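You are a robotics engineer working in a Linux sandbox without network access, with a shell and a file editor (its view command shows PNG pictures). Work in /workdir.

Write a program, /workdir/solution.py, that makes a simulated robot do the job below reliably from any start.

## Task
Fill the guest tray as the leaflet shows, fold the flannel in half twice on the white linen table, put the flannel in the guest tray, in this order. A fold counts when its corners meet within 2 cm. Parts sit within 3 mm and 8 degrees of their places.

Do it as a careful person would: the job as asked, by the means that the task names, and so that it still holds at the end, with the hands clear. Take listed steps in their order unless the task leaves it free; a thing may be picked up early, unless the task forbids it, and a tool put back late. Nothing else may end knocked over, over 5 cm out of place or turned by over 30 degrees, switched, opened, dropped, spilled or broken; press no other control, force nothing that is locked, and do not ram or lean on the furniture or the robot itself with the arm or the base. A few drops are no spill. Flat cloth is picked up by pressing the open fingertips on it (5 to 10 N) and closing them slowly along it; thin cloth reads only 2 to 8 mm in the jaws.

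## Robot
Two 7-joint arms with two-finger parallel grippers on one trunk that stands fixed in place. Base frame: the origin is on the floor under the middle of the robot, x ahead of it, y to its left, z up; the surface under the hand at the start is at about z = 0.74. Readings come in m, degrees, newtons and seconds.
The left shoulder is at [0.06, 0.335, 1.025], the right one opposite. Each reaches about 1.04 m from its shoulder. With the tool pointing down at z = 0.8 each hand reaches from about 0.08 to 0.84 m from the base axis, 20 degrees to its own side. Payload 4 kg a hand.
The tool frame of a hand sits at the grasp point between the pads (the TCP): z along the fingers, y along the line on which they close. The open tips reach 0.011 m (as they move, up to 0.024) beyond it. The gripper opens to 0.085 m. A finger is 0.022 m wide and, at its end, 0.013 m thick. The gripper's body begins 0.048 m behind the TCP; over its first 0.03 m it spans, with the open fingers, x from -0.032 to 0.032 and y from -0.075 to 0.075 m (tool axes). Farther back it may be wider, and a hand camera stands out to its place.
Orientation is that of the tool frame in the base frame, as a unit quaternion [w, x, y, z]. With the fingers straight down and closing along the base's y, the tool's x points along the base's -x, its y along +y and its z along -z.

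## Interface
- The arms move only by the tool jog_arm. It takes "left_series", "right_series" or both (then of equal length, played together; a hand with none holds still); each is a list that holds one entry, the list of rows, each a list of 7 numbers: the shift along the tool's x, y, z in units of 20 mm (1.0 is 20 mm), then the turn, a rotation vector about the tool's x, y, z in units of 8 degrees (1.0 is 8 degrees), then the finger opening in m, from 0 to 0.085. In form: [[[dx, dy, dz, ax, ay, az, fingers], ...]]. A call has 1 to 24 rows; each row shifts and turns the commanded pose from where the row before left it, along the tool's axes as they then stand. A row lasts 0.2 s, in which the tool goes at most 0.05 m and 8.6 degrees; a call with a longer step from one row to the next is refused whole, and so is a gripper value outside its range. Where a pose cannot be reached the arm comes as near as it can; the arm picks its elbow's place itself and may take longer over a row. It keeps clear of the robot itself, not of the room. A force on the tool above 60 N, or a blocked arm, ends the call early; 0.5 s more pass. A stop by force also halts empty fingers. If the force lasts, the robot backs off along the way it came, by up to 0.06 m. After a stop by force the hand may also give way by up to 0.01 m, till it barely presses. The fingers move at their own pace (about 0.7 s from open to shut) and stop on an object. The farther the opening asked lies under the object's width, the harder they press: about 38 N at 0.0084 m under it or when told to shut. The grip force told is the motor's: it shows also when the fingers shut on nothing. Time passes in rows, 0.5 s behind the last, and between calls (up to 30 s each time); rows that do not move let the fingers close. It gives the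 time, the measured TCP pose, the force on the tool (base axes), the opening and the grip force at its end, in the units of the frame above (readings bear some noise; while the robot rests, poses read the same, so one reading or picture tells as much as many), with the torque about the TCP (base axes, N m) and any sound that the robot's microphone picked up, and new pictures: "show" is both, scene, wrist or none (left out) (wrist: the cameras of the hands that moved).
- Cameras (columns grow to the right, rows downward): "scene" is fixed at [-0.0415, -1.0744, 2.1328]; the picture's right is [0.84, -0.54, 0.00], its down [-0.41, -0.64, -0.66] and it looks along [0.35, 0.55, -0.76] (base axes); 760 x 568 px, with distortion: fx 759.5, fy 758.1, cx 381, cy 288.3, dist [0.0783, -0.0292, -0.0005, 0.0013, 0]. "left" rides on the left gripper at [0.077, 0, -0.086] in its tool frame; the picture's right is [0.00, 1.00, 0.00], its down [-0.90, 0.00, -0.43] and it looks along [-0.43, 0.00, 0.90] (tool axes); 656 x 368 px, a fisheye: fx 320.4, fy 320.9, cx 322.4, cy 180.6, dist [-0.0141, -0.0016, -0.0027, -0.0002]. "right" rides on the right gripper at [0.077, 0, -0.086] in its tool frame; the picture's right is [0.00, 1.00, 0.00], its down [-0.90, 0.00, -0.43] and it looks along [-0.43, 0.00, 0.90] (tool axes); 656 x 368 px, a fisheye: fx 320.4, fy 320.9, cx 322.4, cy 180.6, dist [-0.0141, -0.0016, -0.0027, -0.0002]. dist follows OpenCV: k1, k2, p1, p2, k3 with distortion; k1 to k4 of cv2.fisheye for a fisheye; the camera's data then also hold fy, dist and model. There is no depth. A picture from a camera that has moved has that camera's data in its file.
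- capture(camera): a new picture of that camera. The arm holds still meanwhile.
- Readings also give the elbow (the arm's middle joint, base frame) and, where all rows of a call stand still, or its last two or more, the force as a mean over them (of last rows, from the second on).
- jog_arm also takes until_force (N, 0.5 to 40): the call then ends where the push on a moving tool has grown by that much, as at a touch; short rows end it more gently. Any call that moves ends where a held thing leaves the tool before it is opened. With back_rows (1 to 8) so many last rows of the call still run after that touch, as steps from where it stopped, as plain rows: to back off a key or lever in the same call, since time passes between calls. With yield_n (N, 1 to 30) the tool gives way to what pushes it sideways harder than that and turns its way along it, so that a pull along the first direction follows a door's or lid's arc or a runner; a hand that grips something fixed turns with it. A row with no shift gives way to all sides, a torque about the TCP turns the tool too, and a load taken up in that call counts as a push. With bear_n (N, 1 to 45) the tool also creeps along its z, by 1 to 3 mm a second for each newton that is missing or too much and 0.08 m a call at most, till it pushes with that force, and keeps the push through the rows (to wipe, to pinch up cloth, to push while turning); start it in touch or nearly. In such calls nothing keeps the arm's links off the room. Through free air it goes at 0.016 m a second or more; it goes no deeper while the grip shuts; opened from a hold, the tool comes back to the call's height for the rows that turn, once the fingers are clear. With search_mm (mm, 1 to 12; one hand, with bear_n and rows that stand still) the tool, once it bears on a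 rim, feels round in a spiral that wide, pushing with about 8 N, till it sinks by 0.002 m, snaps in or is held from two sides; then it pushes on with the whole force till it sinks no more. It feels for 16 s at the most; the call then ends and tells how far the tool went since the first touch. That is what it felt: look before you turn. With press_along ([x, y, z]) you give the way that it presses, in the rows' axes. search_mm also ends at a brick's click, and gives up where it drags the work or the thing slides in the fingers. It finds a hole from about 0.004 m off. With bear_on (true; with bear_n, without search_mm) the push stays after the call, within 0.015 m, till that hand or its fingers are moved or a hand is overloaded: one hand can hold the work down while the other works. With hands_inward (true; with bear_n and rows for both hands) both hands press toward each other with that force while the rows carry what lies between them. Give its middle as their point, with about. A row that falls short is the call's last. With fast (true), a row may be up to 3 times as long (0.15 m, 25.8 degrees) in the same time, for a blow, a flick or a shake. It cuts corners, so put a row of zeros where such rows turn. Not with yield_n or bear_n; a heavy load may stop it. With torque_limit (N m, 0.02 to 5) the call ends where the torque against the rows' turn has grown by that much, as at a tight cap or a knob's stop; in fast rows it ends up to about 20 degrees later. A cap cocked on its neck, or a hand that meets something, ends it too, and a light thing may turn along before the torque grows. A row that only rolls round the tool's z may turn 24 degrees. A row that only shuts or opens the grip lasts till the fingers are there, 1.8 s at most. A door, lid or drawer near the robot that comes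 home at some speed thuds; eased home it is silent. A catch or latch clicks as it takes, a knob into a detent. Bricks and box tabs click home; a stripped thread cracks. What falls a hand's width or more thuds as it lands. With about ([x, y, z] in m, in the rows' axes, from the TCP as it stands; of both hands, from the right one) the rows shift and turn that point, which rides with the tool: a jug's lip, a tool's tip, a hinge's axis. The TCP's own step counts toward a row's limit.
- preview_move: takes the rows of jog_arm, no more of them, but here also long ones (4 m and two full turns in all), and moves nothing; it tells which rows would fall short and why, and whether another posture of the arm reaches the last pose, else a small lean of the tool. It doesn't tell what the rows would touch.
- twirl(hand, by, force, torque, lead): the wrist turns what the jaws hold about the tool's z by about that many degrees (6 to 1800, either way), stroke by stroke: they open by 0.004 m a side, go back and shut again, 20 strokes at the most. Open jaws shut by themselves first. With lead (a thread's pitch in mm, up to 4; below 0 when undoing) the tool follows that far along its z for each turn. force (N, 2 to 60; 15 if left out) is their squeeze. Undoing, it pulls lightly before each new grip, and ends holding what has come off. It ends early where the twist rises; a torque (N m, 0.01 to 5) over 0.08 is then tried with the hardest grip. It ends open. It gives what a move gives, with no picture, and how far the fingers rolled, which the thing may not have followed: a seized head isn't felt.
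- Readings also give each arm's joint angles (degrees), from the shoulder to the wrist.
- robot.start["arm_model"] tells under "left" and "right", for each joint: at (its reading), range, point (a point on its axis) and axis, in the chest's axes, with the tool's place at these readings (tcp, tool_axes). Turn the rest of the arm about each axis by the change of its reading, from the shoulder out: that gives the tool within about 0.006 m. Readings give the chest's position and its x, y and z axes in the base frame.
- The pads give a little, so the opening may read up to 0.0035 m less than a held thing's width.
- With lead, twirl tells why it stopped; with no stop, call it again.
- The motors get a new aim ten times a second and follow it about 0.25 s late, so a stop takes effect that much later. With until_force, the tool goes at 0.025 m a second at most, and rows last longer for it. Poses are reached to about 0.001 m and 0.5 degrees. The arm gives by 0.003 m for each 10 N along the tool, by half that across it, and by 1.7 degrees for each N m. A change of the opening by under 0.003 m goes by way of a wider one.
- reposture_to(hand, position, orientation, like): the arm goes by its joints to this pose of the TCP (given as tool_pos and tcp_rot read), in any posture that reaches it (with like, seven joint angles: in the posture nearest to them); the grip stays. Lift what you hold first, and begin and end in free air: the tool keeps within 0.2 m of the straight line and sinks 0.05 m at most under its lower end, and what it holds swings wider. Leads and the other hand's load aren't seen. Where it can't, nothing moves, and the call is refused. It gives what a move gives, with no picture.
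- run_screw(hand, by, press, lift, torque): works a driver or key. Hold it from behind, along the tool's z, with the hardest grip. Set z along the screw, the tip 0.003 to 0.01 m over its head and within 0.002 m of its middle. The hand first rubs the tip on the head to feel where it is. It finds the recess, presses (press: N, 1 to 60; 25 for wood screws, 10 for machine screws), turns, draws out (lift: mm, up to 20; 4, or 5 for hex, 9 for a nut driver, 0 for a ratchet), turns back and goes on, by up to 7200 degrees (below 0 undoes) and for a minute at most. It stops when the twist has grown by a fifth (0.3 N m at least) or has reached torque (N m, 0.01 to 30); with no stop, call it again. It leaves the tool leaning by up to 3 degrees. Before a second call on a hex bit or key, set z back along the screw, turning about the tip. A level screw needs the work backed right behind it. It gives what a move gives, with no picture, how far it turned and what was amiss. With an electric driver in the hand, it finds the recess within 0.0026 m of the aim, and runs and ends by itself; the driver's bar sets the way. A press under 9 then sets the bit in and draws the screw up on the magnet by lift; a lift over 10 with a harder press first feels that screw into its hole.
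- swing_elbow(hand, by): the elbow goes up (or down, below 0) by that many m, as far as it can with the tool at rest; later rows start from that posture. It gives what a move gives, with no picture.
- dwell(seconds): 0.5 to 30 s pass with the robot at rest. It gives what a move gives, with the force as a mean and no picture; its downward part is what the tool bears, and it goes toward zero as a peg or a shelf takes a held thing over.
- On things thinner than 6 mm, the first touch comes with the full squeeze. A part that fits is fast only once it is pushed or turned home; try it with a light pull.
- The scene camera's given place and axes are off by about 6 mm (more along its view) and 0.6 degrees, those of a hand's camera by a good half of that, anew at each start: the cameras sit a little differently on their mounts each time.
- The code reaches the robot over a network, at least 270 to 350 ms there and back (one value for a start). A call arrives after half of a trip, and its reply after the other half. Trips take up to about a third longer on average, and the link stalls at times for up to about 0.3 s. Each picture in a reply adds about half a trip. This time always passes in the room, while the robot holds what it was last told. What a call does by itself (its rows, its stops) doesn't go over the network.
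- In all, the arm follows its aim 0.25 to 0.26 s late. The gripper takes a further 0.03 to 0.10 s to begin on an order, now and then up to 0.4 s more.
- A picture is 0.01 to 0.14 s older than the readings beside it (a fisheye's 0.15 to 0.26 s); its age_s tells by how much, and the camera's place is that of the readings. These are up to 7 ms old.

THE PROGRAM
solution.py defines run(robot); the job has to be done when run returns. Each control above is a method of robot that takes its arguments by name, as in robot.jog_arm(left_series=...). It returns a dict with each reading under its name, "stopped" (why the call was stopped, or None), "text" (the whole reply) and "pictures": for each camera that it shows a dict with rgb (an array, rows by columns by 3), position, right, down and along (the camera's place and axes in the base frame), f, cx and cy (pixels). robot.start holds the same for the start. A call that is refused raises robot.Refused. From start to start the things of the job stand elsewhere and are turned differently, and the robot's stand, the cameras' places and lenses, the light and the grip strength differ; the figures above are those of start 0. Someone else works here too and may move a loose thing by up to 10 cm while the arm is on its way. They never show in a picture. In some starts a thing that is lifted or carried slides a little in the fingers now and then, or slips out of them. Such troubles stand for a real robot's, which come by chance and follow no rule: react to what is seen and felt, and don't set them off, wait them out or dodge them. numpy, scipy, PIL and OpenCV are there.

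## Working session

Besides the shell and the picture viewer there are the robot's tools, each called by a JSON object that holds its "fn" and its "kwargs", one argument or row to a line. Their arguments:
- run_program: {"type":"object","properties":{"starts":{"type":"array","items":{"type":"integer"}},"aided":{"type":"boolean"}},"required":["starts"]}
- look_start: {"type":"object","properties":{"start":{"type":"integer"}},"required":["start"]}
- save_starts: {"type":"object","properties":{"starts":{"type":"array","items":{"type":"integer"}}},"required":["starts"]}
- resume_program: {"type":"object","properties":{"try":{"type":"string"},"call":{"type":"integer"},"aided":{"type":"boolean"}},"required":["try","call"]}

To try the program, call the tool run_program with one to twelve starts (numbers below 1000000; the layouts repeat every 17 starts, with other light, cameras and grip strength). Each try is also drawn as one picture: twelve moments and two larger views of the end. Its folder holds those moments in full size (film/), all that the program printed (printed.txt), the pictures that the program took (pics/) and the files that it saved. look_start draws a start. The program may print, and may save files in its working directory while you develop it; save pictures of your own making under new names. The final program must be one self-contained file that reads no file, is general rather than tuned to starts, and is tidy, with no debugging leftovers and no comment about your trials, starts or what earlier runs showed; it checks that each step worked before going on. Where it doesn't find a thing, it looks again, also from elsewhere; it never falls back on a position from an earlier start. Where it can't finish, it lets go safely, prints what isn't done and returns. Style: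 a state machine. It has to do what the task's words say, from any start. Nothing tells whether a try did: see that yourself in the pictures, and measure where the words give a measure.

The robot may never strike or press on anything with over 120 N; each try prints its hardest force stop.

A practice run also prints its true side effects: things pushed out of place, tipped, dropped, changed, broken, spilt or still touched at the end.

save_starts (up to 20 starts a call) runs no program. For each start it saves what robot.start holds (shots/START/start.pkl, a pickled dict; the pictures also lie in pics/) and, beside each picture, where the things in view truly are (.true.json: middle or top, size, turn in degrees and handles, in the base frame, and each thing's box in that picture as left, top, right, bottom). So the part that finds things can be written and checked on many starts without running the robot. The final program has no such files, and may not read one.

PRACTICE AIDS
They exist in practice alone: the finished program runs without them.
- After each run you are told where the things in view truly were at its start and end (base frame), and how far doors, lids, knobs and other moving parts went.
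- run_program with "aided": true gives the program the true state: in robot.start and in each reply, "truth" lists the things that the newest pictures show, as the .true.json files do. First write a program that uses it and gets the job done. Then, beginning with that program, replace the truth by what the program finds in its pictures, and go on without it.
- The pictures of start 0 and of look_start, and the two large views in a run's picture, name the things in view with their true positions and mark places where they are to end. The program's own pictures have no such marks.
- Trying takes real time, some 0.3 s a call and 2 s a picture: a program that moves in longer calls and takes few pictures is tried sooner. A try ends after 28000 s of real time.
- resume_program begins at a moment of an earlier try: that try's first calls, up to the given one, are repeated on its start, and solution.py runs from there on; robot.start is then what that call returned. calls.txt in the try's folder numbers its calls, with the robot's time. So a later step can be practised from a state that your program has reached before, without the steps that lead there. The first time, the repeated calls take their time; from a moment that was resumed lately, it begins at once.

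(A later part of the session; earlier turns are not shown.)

```bash
cd /workdir && cat dev/p9_flannel.py
```

```text
# The first fold's arc (share of the way, height), and how much shorter its way is than the flannel is long.
ONTO_HEM = ((0.08, 0.036), (0.25, 0.07), (0.5, 0.085), (0.75, 0.072), (0.9, 0.044))
HEM_LOSS = 0.058
# Ways for one hand with the flannel: the fingertips' distance from where the way is counted, their height
# and the opening.  They count from the strip's end that stays, and from the middle of the tray's compartment.
ONTO_END = ((-0.205, 0.032, 0), (-0.188, 0.061, 0), (-0.16, 0.08, 0), (-0.133, 0.086, 0),
            (-0.104, 0.082, 0), (-0.074, 0.064, 0), (-0.058, 0.041, 0), (-0.052, 0.022, 0))
OFF_END = ((-0.048, 0.022, 0.02), (-0.04, 0.022, 0.04), (-0.032, 0.022, 0.06), (-0.022, 0.022, 0.085),
           (0.05, 0.026, 0.085), (0.05, 0.07, 0.085))
OVER_WALL = ((-0.19, 0.026, 0), (-0.17, 0.042, 0), (-0.14, 0.054, 0), (-0.08, 0.054, 0))
INTO_TRAY = ((-0.04, 0.046, 0), (0.0, 0.039, 0), (0.046, 0.034, 0),
             (0.046, 0.034, 0.035), (0.056, 0.034, 0.05), (0.072, 0.05, 0.06), (0.072, 0.11, 0.06))
RUN_UP = 0.162                # the crease lies this far from the compartment's middle when it is taken up
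HANGING = 0.36                # from this height of the fingertips the flannel hangs free
CAUGHT = 0.0012               # shut fingers that stand wider than this have flannel between them
# In the second fold the inner layer comes out longer than the outer one.  To share that out between both
# ends of the strip, the first fold lays its hem this far away from the tray.
SHEAR = 0.008


class Folding(Looking):
    """The steps that spread the flannel, fold it and put it into the tray."""

    quad, folds, spreads, refolds, holders, hanging, stowed = None, 0, 0, 0, (), False, False

    def look_across(self, target):
        """A view from each side of the target, as far as the hands get there."""
        goals = {}
        for hand, side in SIDE.items():
            options = {(turn, slant): gaze(target - 0.03 * heading((turn - 90) * side), (turn - 90) * side, 0.4, slant)
                       for turn in (0, 15, 30, 45) for slant in (20, 30, 40, 50)}
            best = options[min(options, key=lambda key: strain(hand, options[key]) + sum(key) / 40)]
            goals[hand] = best if np.isfinite(strain(hand, best)) else PARK[hand]
        return self.look_from(goals)

    def see_flannel(self):
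        """Looks at the flannel, again if it lay off the middle of the pictures, and all over if it is gone."""
        scene, height = self.scene, LAYER * (2 if self.folds else 1)
        for _ in range(4):
            if scene.flannel is not None:
                target = on_table(scene.flannel.mean(0))
                views = self.look_down(target, 0.28) if self.folds == 2 else self.look_across(target)
                if scene.find_flannel(views, height + TRAY_FLOOR * scene.over_tray(target)):
                    if np.linalg.norm(scene.flannel.mean(0) - target[:2]) < (0.025 if self.folds == 2 else 0.05):
                        return
                    continue
            if not any(scene.find_flannel(self.overlook(outlooks), height) for outlooks in OVERVIEW):
                break
        raise Setback("the flannel is not in sight")

    def assess(self):
        """Picks the step that the flannel's shape and place call for."""
        self.see_flannel()
        self.quad = Quad(self.scene.flannel)
        if self.quad.shows(0):
            self.folds = 0
            return State.FOLD_ONCE
        inside = self.folds == 2 and self.scene.in_compartment(self.scene.flannel)
        if not self.quad.shows(self.folds, 0.004 * inside + 0.002 * min(self.refolds, 3)):
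            return State.UNFOLD if self.folds else State.SPREAD
        if self.folds == 1:
            return State.FOLD_AGAIN
        if inside:
            self.stowed = True
            return State.INSPECT
        return State.STOW if self.lined_up() else State.SLIDE

    # Taking and carrying a hem -----------------------------------------------

    def press_on(self, hand, first):
        """Lowers the fingertips onto the flannel, as in the pose `first`, and tells by how much they stand over that."""
        self.arms.touch(hand, first.raised(TABLE - 0.02 - first((0, 0, tip_reach(0.0)))[2]), 2.5)
        return self.arms.tool(hand).p[2] - first.p[2]

    def rub(self, hand, way, force, **options):
        """Goes along a way with the fingertips pressed on the flannel."""
        height, tool = self.press_on(hand, way[0][0]), self.arms.tool(hand)
        self.arms.move({hand: [(tool, way[0][1])] + [(pose.raised(height), opening) for pose, opening in way]},
                       bear_n=force, press_along=(-tool.R[2]).tolist(), **options)

    def approach(self, ways):
        """Brings the hands over the starts of their ways."""
        for idle in SIDE.keys() - ways.keys():
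            self.park(idle)
        opening = max(way[0][1] for way in ways.values())
        self.arms.travel({hand: way[0][0].raised(0.07) for hand, way in ways.items()}, opening=opening)
        self.arms.move({hand: [way[0][0].raised(0.04)] for hand, way in ways.items()})

    def pinch(self, ways, force):
        """Presses each hand's open fingertips on the flannel and closes them slowly along its way."""
        self.approach(ways)
        self.holders = tuple(ways)
        for hand, way in ways.items():
            self.rub(hand, way, force, still=3)
            if self.arms.gap(hand) < CAUGHT:
                raise Setback("the fingers did not catch the flannel")

    def plan_hem(self, corners, pinch):
        """The price, the hands' ways and the azimuth into the flannel for taking a hem by its corners."""
        across, clutter = unit(corners["left"] - corners["right"]), self.scene.clutter()
        ahead = -leftward(across)
        spots = {hand: hem_spot(self.scene.flannel, corner, -SIDE[hand] * across, ahead, pinch.bite) for hand, corner in corners.items()}
        width, price, ways = np.linalg.norm(spots["left"] - spots["right"]), 0.0, {}
        for hand, spot in spots.items():
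            stance = hem_stance(hand, spot + (pinch.bite - pinch.opening / 2) * ahead, 0.0, azimuth(ahead), width, clutter, [0])
            ways[hand] = pinching(pinch, spot, azimuth(ahead), -90 * SIDE[hand], stance.tilt)
            price += stance.price
        return price, ways, azimuth(ahead)

    def fingertips(self, hand):
        return self.arms.tool(hand)((0, 0, tip_reach(0.0)))

    def held_hem(self):
        """The middle and the width of what is held."""
        first, last = (self.fingertips(self.holders[index])[:2] for index in (0, -1))
        return (first + last) / 2, np.linalg.norm(first - last)

    def carry_hem(self, way, width, inward=0.0, **options):
        """Moves the held hem along waypoints: its middle, its height and perhaps the opening."""
        clutter, across = self.scene.clutter(), heading(inward + 90)[:2] * width / 2
        self.arms.move({hand: [(hem_stance(hand, middle + SIDE[hand] * across, height, inward, width or np.inf, clutter).tool,
                                *(opening or [0.0])) for middle, height, *opening in way]
                        for hand in self.holders}, **options)

    def drop_hem(self, middle, width, inward=0.0):
        """Lets the hem spring out flat: the leading fingers open, then the trailing ones follow them, rising."""
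        way = [(0.4 * opening, 0.016, opening) for opening in (0.01, 0.02, 0.04, 0.06)] + [(0.06, 0.03, 0.06), (0.06, 0.07, 0.06)]
        self.carry_hem([(middle + on * heading(inward)[:2], *rest) for on, *rest in way], width, inward, step=0.01)

    def free_hands(self):
        """Opens the hands and lifts them; if the flannel hangs from them, it is first brought back onto the table."""
        arms = self.arms
        self.holders = tuple(hand for hand in self.holders if arms.gap(hand) > CAUGHT and not arms.opening[hand])
        for hand in set(SIDE) - set(self.holders):
            self.withdraw(hand)
        if self.hanging and self.holders:
            try:
                self.draw_over_edge()
            except Setback:
                shift = on_table((self.scene.edge + 0.3, 0), 0.1) - self.fingertips(self.holders[0])
                arms.follow({hand: [arms.tool(hand).shifted(shift * [1, 0, 1])] for hand in self.holders})
        for hand in self.holders:
            self.withdraw(hand)
        self.holders, self.hanging = (), False

    # Spreading ---------------------------------------------------------------

    def work_site(self):
        """The y at which to spread the flannel: beside the tray, where the hands get to most easily."""
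        scene, clutter, width = self.scene, self.scene.clutter(), FLANNEL - 2 * HEM_INSET
        tray = scene.tray(TRAY_BODY)
        beside = tray[tray[:, 0] < scene.edge + 0.38, 1]

        def price(y):
            start = np.array([scene.edge + 0.25, y - np.sign(y) * FLANNEL / 2])
            return (sum(hem_stance(hand, (scene.edge + x, y + side * width / 2), 0.015, 0, width, clutter).price
                        for hand, side in SIDE.items() for x in (0.05, 0.2, 0.34))
                    + 2 * self.plan_fold(start, start + [0, np.sign(y) * FLANNEL])[0])

        return min((limit + side * (FLANNEL / 2 + gap) for limit, side in ((beside.max(), 1), (beside.min(), -1))
                    for gap in (0.05, 0.07, 0.09, 0.11)), key=price)

    def lift_hem(self, inward):
        middle, width = self.held_hem()
        self.folds, self.refolds = 0, self.refolds + bool(self.folds)
        self.carry_hem([(middle, 0.03), (middle - [0.02, 0], 0.1)], width, inward, step=0.02)
        self.hanging = True

    def draw_over_edge(self):
        """Hangs the flannel in front of the table, stretches its hem if both hands hold it, and draws it over the edge."""
        arms, edge = self.arms, self.scene.edge
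        middle, width = self.held_hem()
        high, low = np.array([edge + 0.03, middle[1]]), np.array([edge - 0.035, self.work_site()])
        self.scene.flannel = np.array([low + [0.2, 0]])
        rising = max(0.22, self.fingertips(self.holders[0])[2] - TABLE)
        self.carry_hem([((middle + high) / 2, rising), (high, HANGING), (low + [0.03, 0], HANGING), (low, 0.3)], width, step=0.03)
        if width:
            wide = FLANNEL - 2 * HEM_INSET + 0.006
            arms.follow({hand: [arms.tool(hand).shifted((0, side * (wide - width) / 2, 0))] for hand, side in SIDE.items()},
                        step=0.003, until_force=2)
            if min(map(arms.gap, SIDE)) < CAUGHT:
                raise Setback("the hem has left the fingers")
            width = self.held_hem()[1] - 0.006
        end = low + [0.335 if width else 0.39, 0]
        self.carry_hem([(low, 0.065), (low + [0.055, 0], 0.034), (low + [0.2, 0], 0.024), (end, 0.016)], width, step=0.025)
        self.hanging = False
        self.drop_hem(end, width)

    def spread(self):
        """Lays the flannel out flat, by the side that looks most like a hem."""
        doubled = self.spreads and cv2.contourArea(self.scene.flannel.astype(np.float32)) < 0.75 * FLANNEL ** 2
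        pinch = PLEAT if doubled else HEM
        plans = [(doubt, *self.plan_hem(corners, pinch)) for doubt, corners in likely_hems(self.scene.flannel)]
        _, price, ways, inward = min(plans, key=lambda plan: plan[0] + plan[1] / 10)
        if not np.isfinite(price):
            return State.UNFOLD
        self.pinch(ways, pinch.force)
        self.lift_hem(inward)
        self.draw_over_edge()
        self.spreads += 1
        return State.ASSESS

    def unfold(self):
        """Takes the top layer near its far corner with one hand, so that the flannel falls open, and lays it out."""
        far = sorted(self.quad.corners[2:], key=lambda corner: -abs(corner[1] - self.scene.tray.p[1]))
        pinch = PLEATS[self.setbacks[State.UNFOLD] % len(PLEATS)]
        spot = within(self.scene.flannel, far[0] + 0.04 * unit(far[1] - far[0]), 0.015 + pinch.opening / 2 + FINGER)
        stances = {hand: hem_stance(hand, spot, 0.0, 0, np.inf, self.scene.clutter(), [0]) for hand in SIDE}
        hand = min(SIDE, key=lambda hand: stances[hand].price + stances[hand].tilt / 10)
        edge = spot - [pinch.bite - pinch.opening / 2, 0]
        self.pinch({hand: pinching(pinch, edge, 0, -90 * SIDE[hand], stances[hand].tilt)}, pinch.force)
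        self.lift_hem(0)
        self.draw_over_edge()
        self.spreads = 1
        return State.ASSESS

    # Folding -----------------------------------------------------------------

    def fold_once(self):
        """Lays the near hem onto the far one."""
        near_left, near_right, far_right, far_left = self.quad.corners
        price, ways, _ = self.plan_hem({"left": near_left, "right": near_right}, HEM)
        if not np.isfinite(price) or abs(self.quad.centre[1] - self.work_site()) > 0.06 or abs(self.quad.yaw) > 15:
            return State.SPREAD
        self.pinch(ways, HEM.force)
        (near, width), ahead = self.held_hem(), leftward(far_right - far_left)
        side = np.sign(self.quad.centre[1] - self.scene.tray.p[1])
        way = (far_left + far_right - near_left - near_right) / 2 - HEM_LOSS * ahead + side * SHEAR * leftward(ahead)
        inward = azimuth(ahead)
        self.carry_hem([(near + share * way, height) for share, height in ONTO_HEM], width, inward, step=0.02)
        self.carry_hem([(near + way, 0.016)], width, inward, step=0.01)
        self.folds = 1
        self.drop_hem(near + way, width, inward)
        return State.ASSESS

    def strip_ends(self):
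        """The middles of the outline's side next to the tray and of the opposite one."""
        corners = self.quad.corners
        return sorted((corners[[0, 3]].mean(0), corners[[1, 2]].mean(0)), key=lambda end: abs(end[1] - self.scene.tray.p[1]))

    def plan_fold(self, start, end):
        """The price, hand and ways for laying the strip's end at `start` onto that at `end`."""
        clutter, towards, options = self.scene.clutter(), azimuth(end - start), []
        for hand, tilt in product(SIDE, (0, 15)):
            ways = [pinching(END, start, towards, away(towards), tilt)]
            ways += [drawing(way, end, towards, away(towards), tilt) for way in (ONTO_END, OFF_END)]
            options.append((tilt / 15 + way_price(hand, ways[0], clutter) + way_price(hand, ways[2], clutter), hand, ways))
        return min(options, key=first_of)

    def fold_again(self):
        """Lays the strip's end that is next to the tray onto its other end."""
        start, end = self.strip_ends()
        _, hand, (pinch, over, off) = self.plan_fold(start, end)
        self.pinch({hand: pinch}, END.force)
        self.arms.move({hand: over}, step=0.02)
        self.scene.flannel, self.folds = np.array([end + (start - end) / 4]), 2
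        self.arms.move({hand: off}, step=0.01)
        return State.ASSESS

    # Putting it into the tray ------------------------------------------------

    def across_tray(self):
        """The azimuth that leads from the flannel's side square into the tray."""
        return self.scene.tray.yaw - 90 * np.sign(self.scene.tray.inverse()(on_table(self.quad.centre))[1])

    def lined_up(self):
        """Whether the folded flannel lies so that a straight tow takes it into the compartment."""
        crease, ends = self.strip_ends()
        way = self.scene.tray(COMPARTMENT)[:2] - crease
        return (abs(np.linalg.norm(way) - RUN_UP) < 0.012 and abs(wrap(azimuth(way) - azimuth(crease - ends))) < 7
                and abs(wrap(azimuth(way) - self.across_tray())) < 20)

    def plan_stow(self, crease, towards):
        """The price, hand and ways for taking the flannel by its crease, which faces `towards`, and towing it in."""
        middle, clutter, options = self.scene.tray(COMPARTMENT)[:2], self.scene.clutter(), []
        entry = azimuth(middle - crease)
        for hand, tilt in product(SIDE, (0, 10)):
            pinch = pinching(BACK, crease, towards + 180, away(towards + 180), tilt)
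            over = [(pose.raised(FLANNEL / 4 * heading(tilt)[1]), 0.0) for pose, _ in drawing(OVER_WALL, middle, entry, away(entry), tilt, 0)]
            price = (tilt / 10 + SIDE[hand] * heading(entry)[1] / 4 + way_price(hand, pinch, clutter)
                     + max(strain(hand, pose) for pose, _ in over))
            for lean in (0, -10, -20, -30):
                into = drawing(INTO_TRAY, middle, entry, away(entry), tilt, lean)
                options.append((price - lean / 20 + way_price(hand, into, clutter), hand, (pinch, over, into)))
        return min(options, key=first_of)

    def berth(self):
        """Where the folded flannel's middle is to be slid, and the azimuth that its crease is to face."""
        scene, (crease, ends) = self.scene, self.strip_ends()
        middle, length = scene.tray(COMPARTMENT)[:2], np.linalg.norm(crease - ends)
        if scene.in_compartment([self.quad.centre]):
            return middle, azimuth(crease - ends) + wrap(scene.tray.yaw - azimuth(crease - ends), 90)

        def place(turn):
            return middle - (RUN_UP + length / 2) * heading(self.across_tray() + turn)[:2], self.across_tray() + turn

        def price(turn):
            centre, towards = place(turn)
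            return (abs(turn) / 5 + max(0.0, scene.edge + 0.115 - centre[0]) / 0.005
                    + self.plan_stow(centre + length / 2 * heading(towards)[:2], towards)[0])

        return place(min(range(-15, 16, 5), key=price))

    def slide(self):
        """Presses on the folded flannel and slides it in front of the compartment or, once in there, to its middle."""
        self.see_tray()
        (crease, ends), clutter, goal = self.strip_ends(), self.scene.clutter(), self.berth()
        ways = {(hand, tilt): [(leaning(xy, 0.0, towards, 0, away(goal[1]), tilt), 0.06)
                               for xy, towards in ((self.quad.centre, azimuth(crease - ends)), goal)]
                for hand, tilt in product(SIDE, (0, 10, 20))}
        hand, tilt = min(ways, key=lambda key: key[1] / 10 + way_price(key[0], ways[key], clutter))
        self.approach({hand: ways[hand, tilt]})
        self.rub(hand, ways[hand, tilt], 4, step=0.01, still=2)
        self.scene.flannel = np.array([goal[0]])
        self.arms.move({hand: [self.arms.tool(hand).raised(0.06)]})
        return State.ASSESS

    def stow(self):
        """Takes the folded flannel by its crease and tows it over the tray's wall into the compartment."""
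        arms, (crease, ends) = self.arms, self.strip_ends()
        _, hand, (pinch, over, into) = self.plan_stow(crease, azimuth(crease - ends))
        self.pinch({hand: pinch}, BACK.force)
        if not arms.follow({hand: over}, step=0.012, until_force=2):
            arms.move({hand: [arms.tool(hand).raised(0.025), over[-1][0].raised(0.025)]}, step=0.012)
        self.scene.flannel = np.array([self.scene.tray(COMPARTMENT)[:2]])
        arms.move({hand: into}, step=0.012)
        return State.ASSESS


# The states from which a stage of the job is taken up anew after a setback, and how often states may come round.
RESUMES = {State.SURVEY: State.SURVEY, State.SEARCH: State.SEARCH, State.INSPECT: State.SEARCH, State.ASSESS: State.ASSESS}
LIMITS = {State.SURVEY: 3, State.SEARCH: 14, State.CHOOSE: 40, State.ASSESS: 32, State.LET_GO: 24}


class Job(Filling, Folding):
    """The state machine: each state is a method that gives the next state or raises a Setback."""

    resume = State.SURVEY

    def __init__(self, robot):
        super().__init__(robot)
        self.visits, self.setbacks = Counter(), Counter()

    def run(self, state=State.SURVEY):
        while state is not State.DONE:
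            self.visits[state] += 1
            self.resume = RESUMES.get(state, self.resume)
            if self.visits[state] > LIMITS.get(state, np.inf):
                state = State.FINISH
            try:
                state = getattr(self, state.name.lower())()
            except Setback as setback:
                print(f"{state.name}: {setback}")
                self.setbacks[state] += 1
                state = {State.PLACE: State.PUT_BACK, State.FINISH: State.DONE}.get(state, State.LET_GO)

    def inspect(self):
        """Looks whether the parts that were put into the tray are still in their places."""
        scene = self.scene
        views = self.look_round(scene.tray((0.09, 0.0, 0.03)))
        scene.check_tray(views)
        for part in scene.parts.values():
            if scene.seated(part) and not scene.covered(part) and not scene.check_part(views, part):
                part.pose = None
        if scene.waiting():
            return State.CHOOSE if all(part.pose for part in scene.waiting()) else State.SEARCH
        return State.FINISH if self.stowed else State.ASSESS

    def let_go(self):
        self.free_hands()
        return self.resume

    def finish(self):
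        """Tells what is not done and takes the hands clear."""
        undone = [f"the {part.name} is not in its place" for part in self.scene.waiting()]
        undone += ["the flannel is not folded twice"] * (self.folds < 2) + ["the flannel is not in the tray"] * (not self.stowed)
        print("Not done: " + "; ".join(undone) if undone else "The job is done.")
        for hand in SIDE:
            self.park(hand)
        return State.DONE


def run(robot):
    Job(robot).run()
```

```bash
cd /workdir && cat dev/p8_job.py dev/p7_motion.py
```

```text
# ---------------------------------------------------------------------------
# The job
# ---------------------------------------------------------------------------

State = Enum("State", "SURVEY SEARCH CHOOSE PICK PLACE INSPECT ASSESS SPREAD UNFOLD FOLD_ONCE FOLD_AGAIN SLIDE STOW "
                      "PUT_BACK LET_GO FINISH DONE")

# Where both hands look first (place, facing, slant), and where the right one looks for parts.
OVERVIEW = [{"right": ((0.62, -0.16), 90, 0), "left": ((0.62, 0.26), -90, 0)},
            {"right": ((0.62, -0.42), 90, -5), "left": ((0.56, 0.15), 0, 0)}]
LOOKOUTS = [((0.62, -0.16), 90, 0), ((0.62, -0.42), 90, -5), ((0.78, -0.35), 0, 15),
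            ((0.5, -0.52), -80, 0), ((0.52, -0.42), 0, -15), ((0.58, -0.12), 10, -5)]
RIM_ROUNDING = 0.0035         # a part that rests on the rim of its seat has sunk by less than this
SQUEEZE = 0.009               # the fingers are told to close this much more than a part is wide
SLIP = 0.035                  # a part may have slid down in the fingers by this much


class Looking:
    """Finds things and keeps the scene up to date."""

    def __init__(self, robot):
        self.arms, self.scene = Arms(robot), Scene()

    def look_from(self, goals):
        self.arms.travel(goals, opening=WIDE, look=True)
        return [self.arms.view(hand) for hand in goals]

    def overlook(self, outlooks):
        return self.look_from({hand: gaze(on_table(xy), facing, 0.44, slant)
                               for hand, (xy, facing, slant) in outlooks.items()})

    def park(self, hand):
        if np.linalg.norm(self.arms.tool(hand).p - PARK[hand].p) > 0.02:
            self.arms.travel({hand: PARK[hand]})

    def withdraw(self, hand):
        """Opens a hand that is down among the things and takes it straight up."""
        arms = self.arms
        if arms.tool(hand).p[2] < CRUISE:
            arms.follow({hand: [arms.tool(hand).raised(0.004)]})
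            arms.grip(hand, arms.gap(hand) + 0.02)
            arms.follow({hand: [arms.tool(hand).raised(0.12)]})

    def look_down(self, target, distance):
        """A view from as straight over the target as either hand gets."""
        def price(option):
            hand, turn, slant = option
            return strain(hand, pose(*option)) + abs(turn) / 200 + slant / 10 - SIDE[hand] * target[1]

        def pose(hand, turn, slant):
            return gaze(target, azimuth(target - shoulder(hand)) + turn, distance, slant)

        best = min(product(SIDE, range(-60, 61, 30), (0, 10, 20, 30)), key=price)
        self.park(OTHER[best[0]])
        return self.look_from({best[0]: pose(*best)})

    def see_tray(self):
        """Makes sure of the tray's place."""
        scene = self.scene
        views = self.look_down(scene.tray.p, 0.36)
        try:
            scene.check_tray(views)
        except Setback:
            scene.find_tray(views + self.overlook(OVERVIEW[0]))
            scene.check_tray(self.look_down(scene.tray.p, 0.36))

    def look_round(self, target, hand=None):
        """Close views of the target from three sides, as far as the hand gets there."""
        hand = hand or ("left" if target[1] > 0.1 else "right")
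        radial, views = azimuth(target - shoulder(hand)), []
        self.park(OTHER[hand])
        for turn, slant in ((-70, -20), (0, 20), (70, -20)):
            options = {gaze(target, radial + (turn + t) * SIDE[hand], 0.28, s): abs(t) / 100 + abs(s - slant) / 30
                       for t in range(-40, 41, 20) for s in range(-20, 41, 10)}
            best = min(options, key=lambda tool: strain(hand, tool) + cramp(hand, tool) + options[tool])
            if np.isfinite(strain(hand, best)):
                views += self.look_from({hand: best})
        return views

    def look_over(self, hand):
        """Views all over the hand's side of the table."""
        self.park(OTHER[hand])
        return [view for (x, y), facing, slant in LOOKOUTS
                for view in self.overlook({hand: ((x, -SIDE[hand] * y), -SIDE[hand] * facing, slant)})]

    def survey(self):
        """Finds the table's edge, the tray and the flannel, and calibrates the cameras on the tray."""
        scene = self.scene = Scene()
        self.arms.cameras = {hand: Camera() for hand in SIDE}
        views = [view for outlooks in OVERVIEW for view in self.overlook(outlooks)]
        scene.find_tray(views)
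        for hand in SIDE:
            views += self.look_round(scene.tray((0.02, 0.0, 0.02)), hand)
        views += self.overlook({"right": LOOKOUTS[4]})
        scene.edge = find_table_edge(views)
        for camera in self.arms.cameras.values():
            match = fit([view for view in views if view.camera is camera], TRAY_EDGES, scene.tray,
                        TURNING + RISING / 20, (20, 14, 8, 5, 3, 2, 2), calibrate=True)
            if match.share < 0.75 or scene.edge is None:
                raise Setback("the pictures of the tray do not agree")
        scene.move_tray(match.pose)
        scene.find_flannel(views[:4])
        return State.SEARCH

    def search(self):
        """Finds all the parts that are not in their places."""
        scene = self.scene
        self.see_tray()
        views, waiting = self.look_over("right"), scene.waiting()
        for part in waiting:
            if not (part.pose and scene.check_part(views, part)):
                scene.find_standing(views, part)
        for part in waiting:
            if not (part.pose or self.track_down(views, part) or self.track_down(self.look_over("left"), part)):
                raise Setback(f"the {part.name} is not in sight")
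        return State.CHOOSE if len(waiting) == len(scene.parts) else State.INSPECT

    def track_down(self, views, part):
        """Takes a close look wherever the part seems to be in the views and at its seat; tells whether it was found."""
        guesses = self.scene.sightings(views, part, self.scene.region())[:3] + self.scene.seats(part)[:1]
        return any(self.examine(part, guess(part.middle)) for guess in guesses)

    def examine(self, part, place):
        """Looks for the part close to a place, in any pose, and tells whether it is there."""
        poses = self.scene.sightings(self.look_round(place), part, place[:2] + [[-0.07], [0.07]])
        part.pose = poses[0] if poses else None
        return bool(poses)


class Filling(Looking):
    """The steps that bring the parts to their seats."""

    part = carry = hold = source = None

    def plan(self, part, aside=False):
        """The next carry for a part: to its seat, or to a stop if it has fallen, is hard to get there or is to go aside."""
        scene, source, clutter = self.scene, part.pose, self.scene.clutter(part)
        hands = SIDE if scene.over_tray(source.p) or source.p[1] > scene.tray.p[1] else ["right"]
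        if source.lean > 35:
            return (plan_turn(hands, part, source.lean if source.lean < 110 else 90, scene.stops(part), clutter)
                    or plan_turn(hands, part, 0, scene.stops(part), clutter))
        direct = None if aside or source.lean > 5 else plan_carry(hands, part, source, scene.seats(part), clutter)
        if direct and direct.price < 3:
            return direct
        for stop in scene.stops(part):
            goals = [Pose(stop, rot("z", scene.tray.yaw + yaw)) for yaw in ((90, -90) if part.oblong else (0,))]
            first = plan_carry(hands, part, source, goals, clutter)
            second = first and direct and plan_carry(SIDE, part, first.goal, scene.seats(part), clutter)
            if first and not direct or second and max(first.price, second.price) + 1 < direct.price:
                return first
        return direct

    def choose(self):
        """Plans a carry for the next part or, if the hand can't get at it, for one that is in the way."""
        part = self.scene.next_part()
        if part is None:
            return State.INSPECT
        for self.part in [part] + self.scene.neighbours(part):
            self.carry = self.plan(self.part, aside=self.part is not part)
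            if self.carry:
                return State.PICK
        raise Setback(f"there is no way to take the {part.name}")

    def pick(self):
        """Looks at the part once more, takes it and lifts it."""
        arms, part, carry = self.arms, self.part, self.carry
        hand, planned = carry.hand, part.pose
        self.park(OTHER[hand])
        if not self.scene.check_part(self.look_from({hand: aloft(carry.pick, part, planned)}), part):
            part.pose = None
            raise Setback(f"the {part.name} is not where it was")
        if np.linalg.norm(part.pose.p - planned.p) > 0.006 or part.pose.angle_to(planned) > 5:
            return State.CHOOSE
        self.hold, self.source = carry.pick.inverse() * planned, part.pose
        tool, part.pose = self.tool_for(self.source), None
        arms.move({hand: [(aloft(tool, part, self.source), carry.width + PICK_PLAY)]})
        if arms.touch(hand, tool):
            raise Setback(f"the fingers met something on the way to the {part.name}")
        arms.move({hand: [tool]})
        arms.grip(hand, max(0.0, carry.width - SQUEEZE))
        if not self.holding():
            raise Setback(f"the fingers did not close on the {part.name}")
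        arms.move({hand: [aloft(tool, part, self.source)]})
        return State.PLACE

    def tool_for(self, pose):
        """The tool's pose that gives the held part this pose."""
        return pose * self.hold.inverse()

    def holding(self):
        return max(0.001, self.carry.width - 0.007) < self.arms.gap(self.carry.hand) < self.carry.width + 0.004

    def place(self):
        """Carries the part to its goal, puts it there and looks whether it stays."""
        arms, scene, part, carry = self.arms, self.scene, self.part, self.carry
        hand, goal = carry.hand, scene.tray.inverse() * carry.goal
        final = np.linalg.norm(goal.p - part.seat) < 0.01
        arms.travel({hand: aloft(carry.place, part, carry.goal)}, look=True)
        if not self.holding():
            raise Setback(f"the {part.name} has left the fingers")
        view = arms.view(hand)
        scene.check_tray([view], [(view.tool * self.hold)(cloud) for cloud in part.bodies])
        goal = scene.tray * goal
        if final and not part.drop:
            trusted = self.insert(goal)
        else:
            trusted = True
            self.set_down(goal, part.drop * final)
        self.release(goal)
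        view = arms.view(hand)
        part.pose = goal
        scene.check_tray([view])
        if trusted and scene.check_part([view], part) and (scene.seated(part) or not final):
            return State.CHOOSE
        return State.CHOOSE if self.examine(part, goal(part.middle)) else State.SEARCH

    def lower(self, tool):
        """Lowers the held part towards the tool pose and tells whether it met something just short of that."""
        if self.arms.touch(self.carry.hand, tool.raised(SLIP)):
            raise Setback(f"something is in the way of the {self.part.name}")
        return self.arms.touch(self.carry.hand, tool, step=0.005)

    def set_down(self, pose, drop=0.0):
        """Lowers the held part till it stands at `pose`, or hangs `drop` over it."""
        tool = self.tool_for(pose)
        if not self.lower(tool.raised(0.01)):
            self.arms.touch(self.carry.hand, tool.raised(drop or -0.003), step=0.003)

    def insert(self, seat):
        """Sets the held part into its seat and tells whether it was felt to sink in.

        Where it lands on the rim, the torque tells which way to shift.
        """
        arms, hand, depth, tool = self.arms, self.carry.hand, self.part.depth, self.tool_for(seat)
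        rim, shift = tool.p[2] + depth, np.zeros(3)
        if self.lower(tool.raised(depth + 0.008)):
            rim = arms.tool(hand).p[2]
        for _ in range(3):
            tool = tool.raised(rim + 0.007 - tool.p[2])
            arms.move({hand: [tool, tool.shifted(shift)]}, still=1)
            tool, idle = tool.shifted(shift), arms.wrench(hand)
            arms.bear(hand, 7, depth + 0.007)
            now = arms.tool(hand)
            if now.p[2] < rim - RIM_ROUNDING:
                return True
            force, torque = arms.wrench(hand) - idle
            torque -= np.cross((now * self.hold).p - now.p, force)
            rim, shift = max(rim, now.p[2]), 0.0015 * unit(np.cross(torque, UP))
        return False

    def release(self, pose):
        """Lets go of the part, which stands at `pose`, and looks down at it."""
        arms, hand = self.arms, self.carry.hand
        tool = arms.tool(hand)
        arms.move({hand: [tool.raised(0.002), (tool.raised(0.002), self.carry.width + PLACE_PLAY)]}, still=2)
        arms.move({hand: [tool.raised(0.04), aloft(tool, self.part, pose)]}, step=0.02)
        arms.grip(hand, WIDE, look=True)

    def put_back(self):
        """Returns the part, if it is still held, to where it was taken from."""
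        if self.holding():
            self.arms.travel({self.carry.hand: aloft(self.tool_for(self.source), self.part, self.source)})
            self.set_down(self.source)
            self.release(self.source)
        return State.LET_GO


# ---------------------------------------------------------------------------
# Moving
# ---------------------------------------------------------------------------

PARK = {hand: Pose((0.42, 0.5 * side, 1.02), pointing(0)) for hand, side in SIDE.items()}


class Arms:
    """The robot's controls, in terms of poses."""

    def __init__(self, robot):
        self.robot, self.reply = robot, robot.start
        self.cameras = {hand: Camera() for hand in SIDE}
        self.opening = {hand: min(WIDE, self.gap(hand)) for hand in SIDE}

    def tool(self, hand):
        w, x, y, z = self.reply[f"{hand}_tcp_rot"]
        return Pose(self.reply[f"{hand}_tool_pos"], Rotation.from_quat([x, y, z, w]).as_matrix())

    def gap(self, hand):
        return self.reply[f"{hand}_finger_gap"]

    def joints(self, hand):
        return self.reply[f"{hand}_joint angles"]

    def view(self, hand):
        return View(self.reply["pictures"][hand], self.cameras[hand], self.tool(hand), self.gap(hand))

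    def wrench(self, hand):
        return np.array([self.reply[f"{hand}_contact_force"], self.reply[f"{hand}_wrist_torque"]])

    def call(self, control, **arguments):
        try:
            self.reply = getattr(self.robot, control)(**arguments)
        except self.robot.Refused as refusal:
            raise Setback(f"{control} was refused: {refusal}") from None

    def follow(self, ways, step=0.04, still=0, look=False, **options):
        """Moves the hands together through their waypoints and tells whether they got to the end.

        A waypoint is a pose, or a pose and the opening to have on the way to it.
        """
        poses = {hand: self.tool(hand) for hand in ways}
        rows = {hand: [] for hand in ways}
        for points in zip(*ways.values()):
            legs = {}
            for hand, point in zip(ways, points):
                goal, opening = point if isinstance(point, tuple) else (point, self.opening[hand])
                legs[hand] = (goal.p - poses[hand].p, Rotation.from_matrix(poses[hand].R.T @ goal.R).as_rotvec())
                self.opening[hand] = min(WIDE, opening)
            count = max(1, *(int(np.ceil(max(np.linalg.norm(shift) / step, np.linalg.norm(turn) / np.radians(8))))
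                             for shift, turn in legs.values()))
            for (hand, (shift, turn)), _ in product(legs.items(), range(count)):
                local = np.r_[poses[hand].R.T @ shift, turn] / count
                poses[hand] = poses[hand] * nudge(local)
                rows[hand].append(([*(local[:3] / 0.02), *(np.degrees(local[3:]) / 8), self.opening[hand]], poses[hand]))
        for hand in ways:
            rows[hand] += [([0] * 6 + [self.opening[hand]], poses[hand])] * max(still, 3 * look)
        total = len(rows[hand])
        calls = np.array_split(np.arange(total), -(-total // 24))
        for call in calls:
            series = {f"{hand}_series": [[[float(v) for v in rows[hand][i][0]] for i in call]] for hand in ways}
            if look and call is calls[-1]:
                series["show"] = "wrist"
            aims = {hand: rows[hand][call[-1]][1] for hand in ways}
            self.call("jog_arm", **series, **options)
            astray = any(np.linalg.norm(self.tool(hand).p - aim.p) > 0.012 or self.tool(hand).angle_to(aim) > 4
                         for hand, aim in aims.items())
            if self.reply["stopped"] or (astray and "bear_n" not in options):
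                return False
        return True

    def move(self, ways, **options):
        if not self.follow(ways, **options):
            raise Setback(self.reply["stopped"] or "an arm fell short")

    def touch(self, hand, goal, force=3.0, step=0.01):
        """Moves slowly towards `goal` and tells whether something was met on the way."""
        return not self.follow({hand: [goal]}, step=step, until_force=force)

    def grip(self, hand, opening, still=2, look=False):
        self.follow({hand: [(self.tool(hand), opening)]}, still=still, look=look)

    def bear(self, hand, force, way):
        """Lowers the hand, by `way` or so, till it bears down with `force`."""
        tool = self.tool(hand)
        self.move({hand: [tool]}, still=3 + int(way / 0.003), bear_n=force, press_along=(-tool.R[2]).tolist())

    def way_to(self, hand, goal, floor=0.0):
        """Waypoints to `goal` that keep the TCP at the height `floor` or above on the way."""
        start = self.tool(hand)
        high = [pose.raised(max(0.0, floor - pose.p[2])) for pose in (start, goal)]
        q = self.joints(hand)
        way = sweep(hand, *high, wrist_roll=q[6] + q[4] * np.cos(np.radians(q[5])))
        return high[:1] * bool(floor > start.p[2]) + way + [goal] * bool(floor > goal.p[2])

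    def travel(self, goals, floor=CRUISE + 0.035, opening=None, look=False):
        """Takes the hands to their goals through free air, mending an arm's posture if need be."""
        ways = {hand: self.way_to(hand, goal, floor) for hand, goal in goals.items()}
        length = max(map(len, ways.values()))
        ways = {hand: [(pose, self.opening[hand] if opening is None else opening)
                       for pose in way + way[-1:] * (length - len(way))] for hand, way in ways.items()}
        arrived = self.follow(ways, look=look)
        if self.reply["stopped"]:
            raise Setback(self.reply["stopped"])
        if any([self.mend_posture(hand, goal, floor, arrived) for hand, goal in goals.items()]) or not arrived:
            self.follow({hand: [goal] for hand, goal in goals.items()}, still=2)
            self.move({hand: [goal] for hand, goal in goals.items()}, look=look)

    def poised(self, hand):
        """Whether the elbow is up and no joint is wound near to its end."""
        return bool(np.all(np.abs(self.joints(hand)) < (110, 180, 65, 180, 125, 180, 165)))

    def mend_posture(self, hand, goal, floor, arrived):
        """Raises a drooping elbow and unwinds a twisted arm; tells whether the arm was moved."""
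        if arrived and self.poised(hand):
            return False
        self.call("swing_elbow", hand=hand, by=0.4)
        self.grip(hand, self.opening[hand], still=3)
        if self.poised(hand) and (arrived or self.follow({hand: self.way_to(hand, goal, floor)})):
            return True
        high = goal.raised(max(0.0, floor + 0.05 - goal.p[2]))
        self.follow({hand: [self.tool(hand).raised(max(0.0, floor + 0.05 - self.tool(hand).p[2]))]})
        x, y, z, w = Rotation.from_matrix(high.R).as_quat()
        try:
            self.call("reposture_to", hand=hand, position=high.p.tolist(), orientation=[w, x, y, z],
                      like=posture(hand, high)[0].tolist())
        except Setback:
            if not arrived:
                raise
        return True
```

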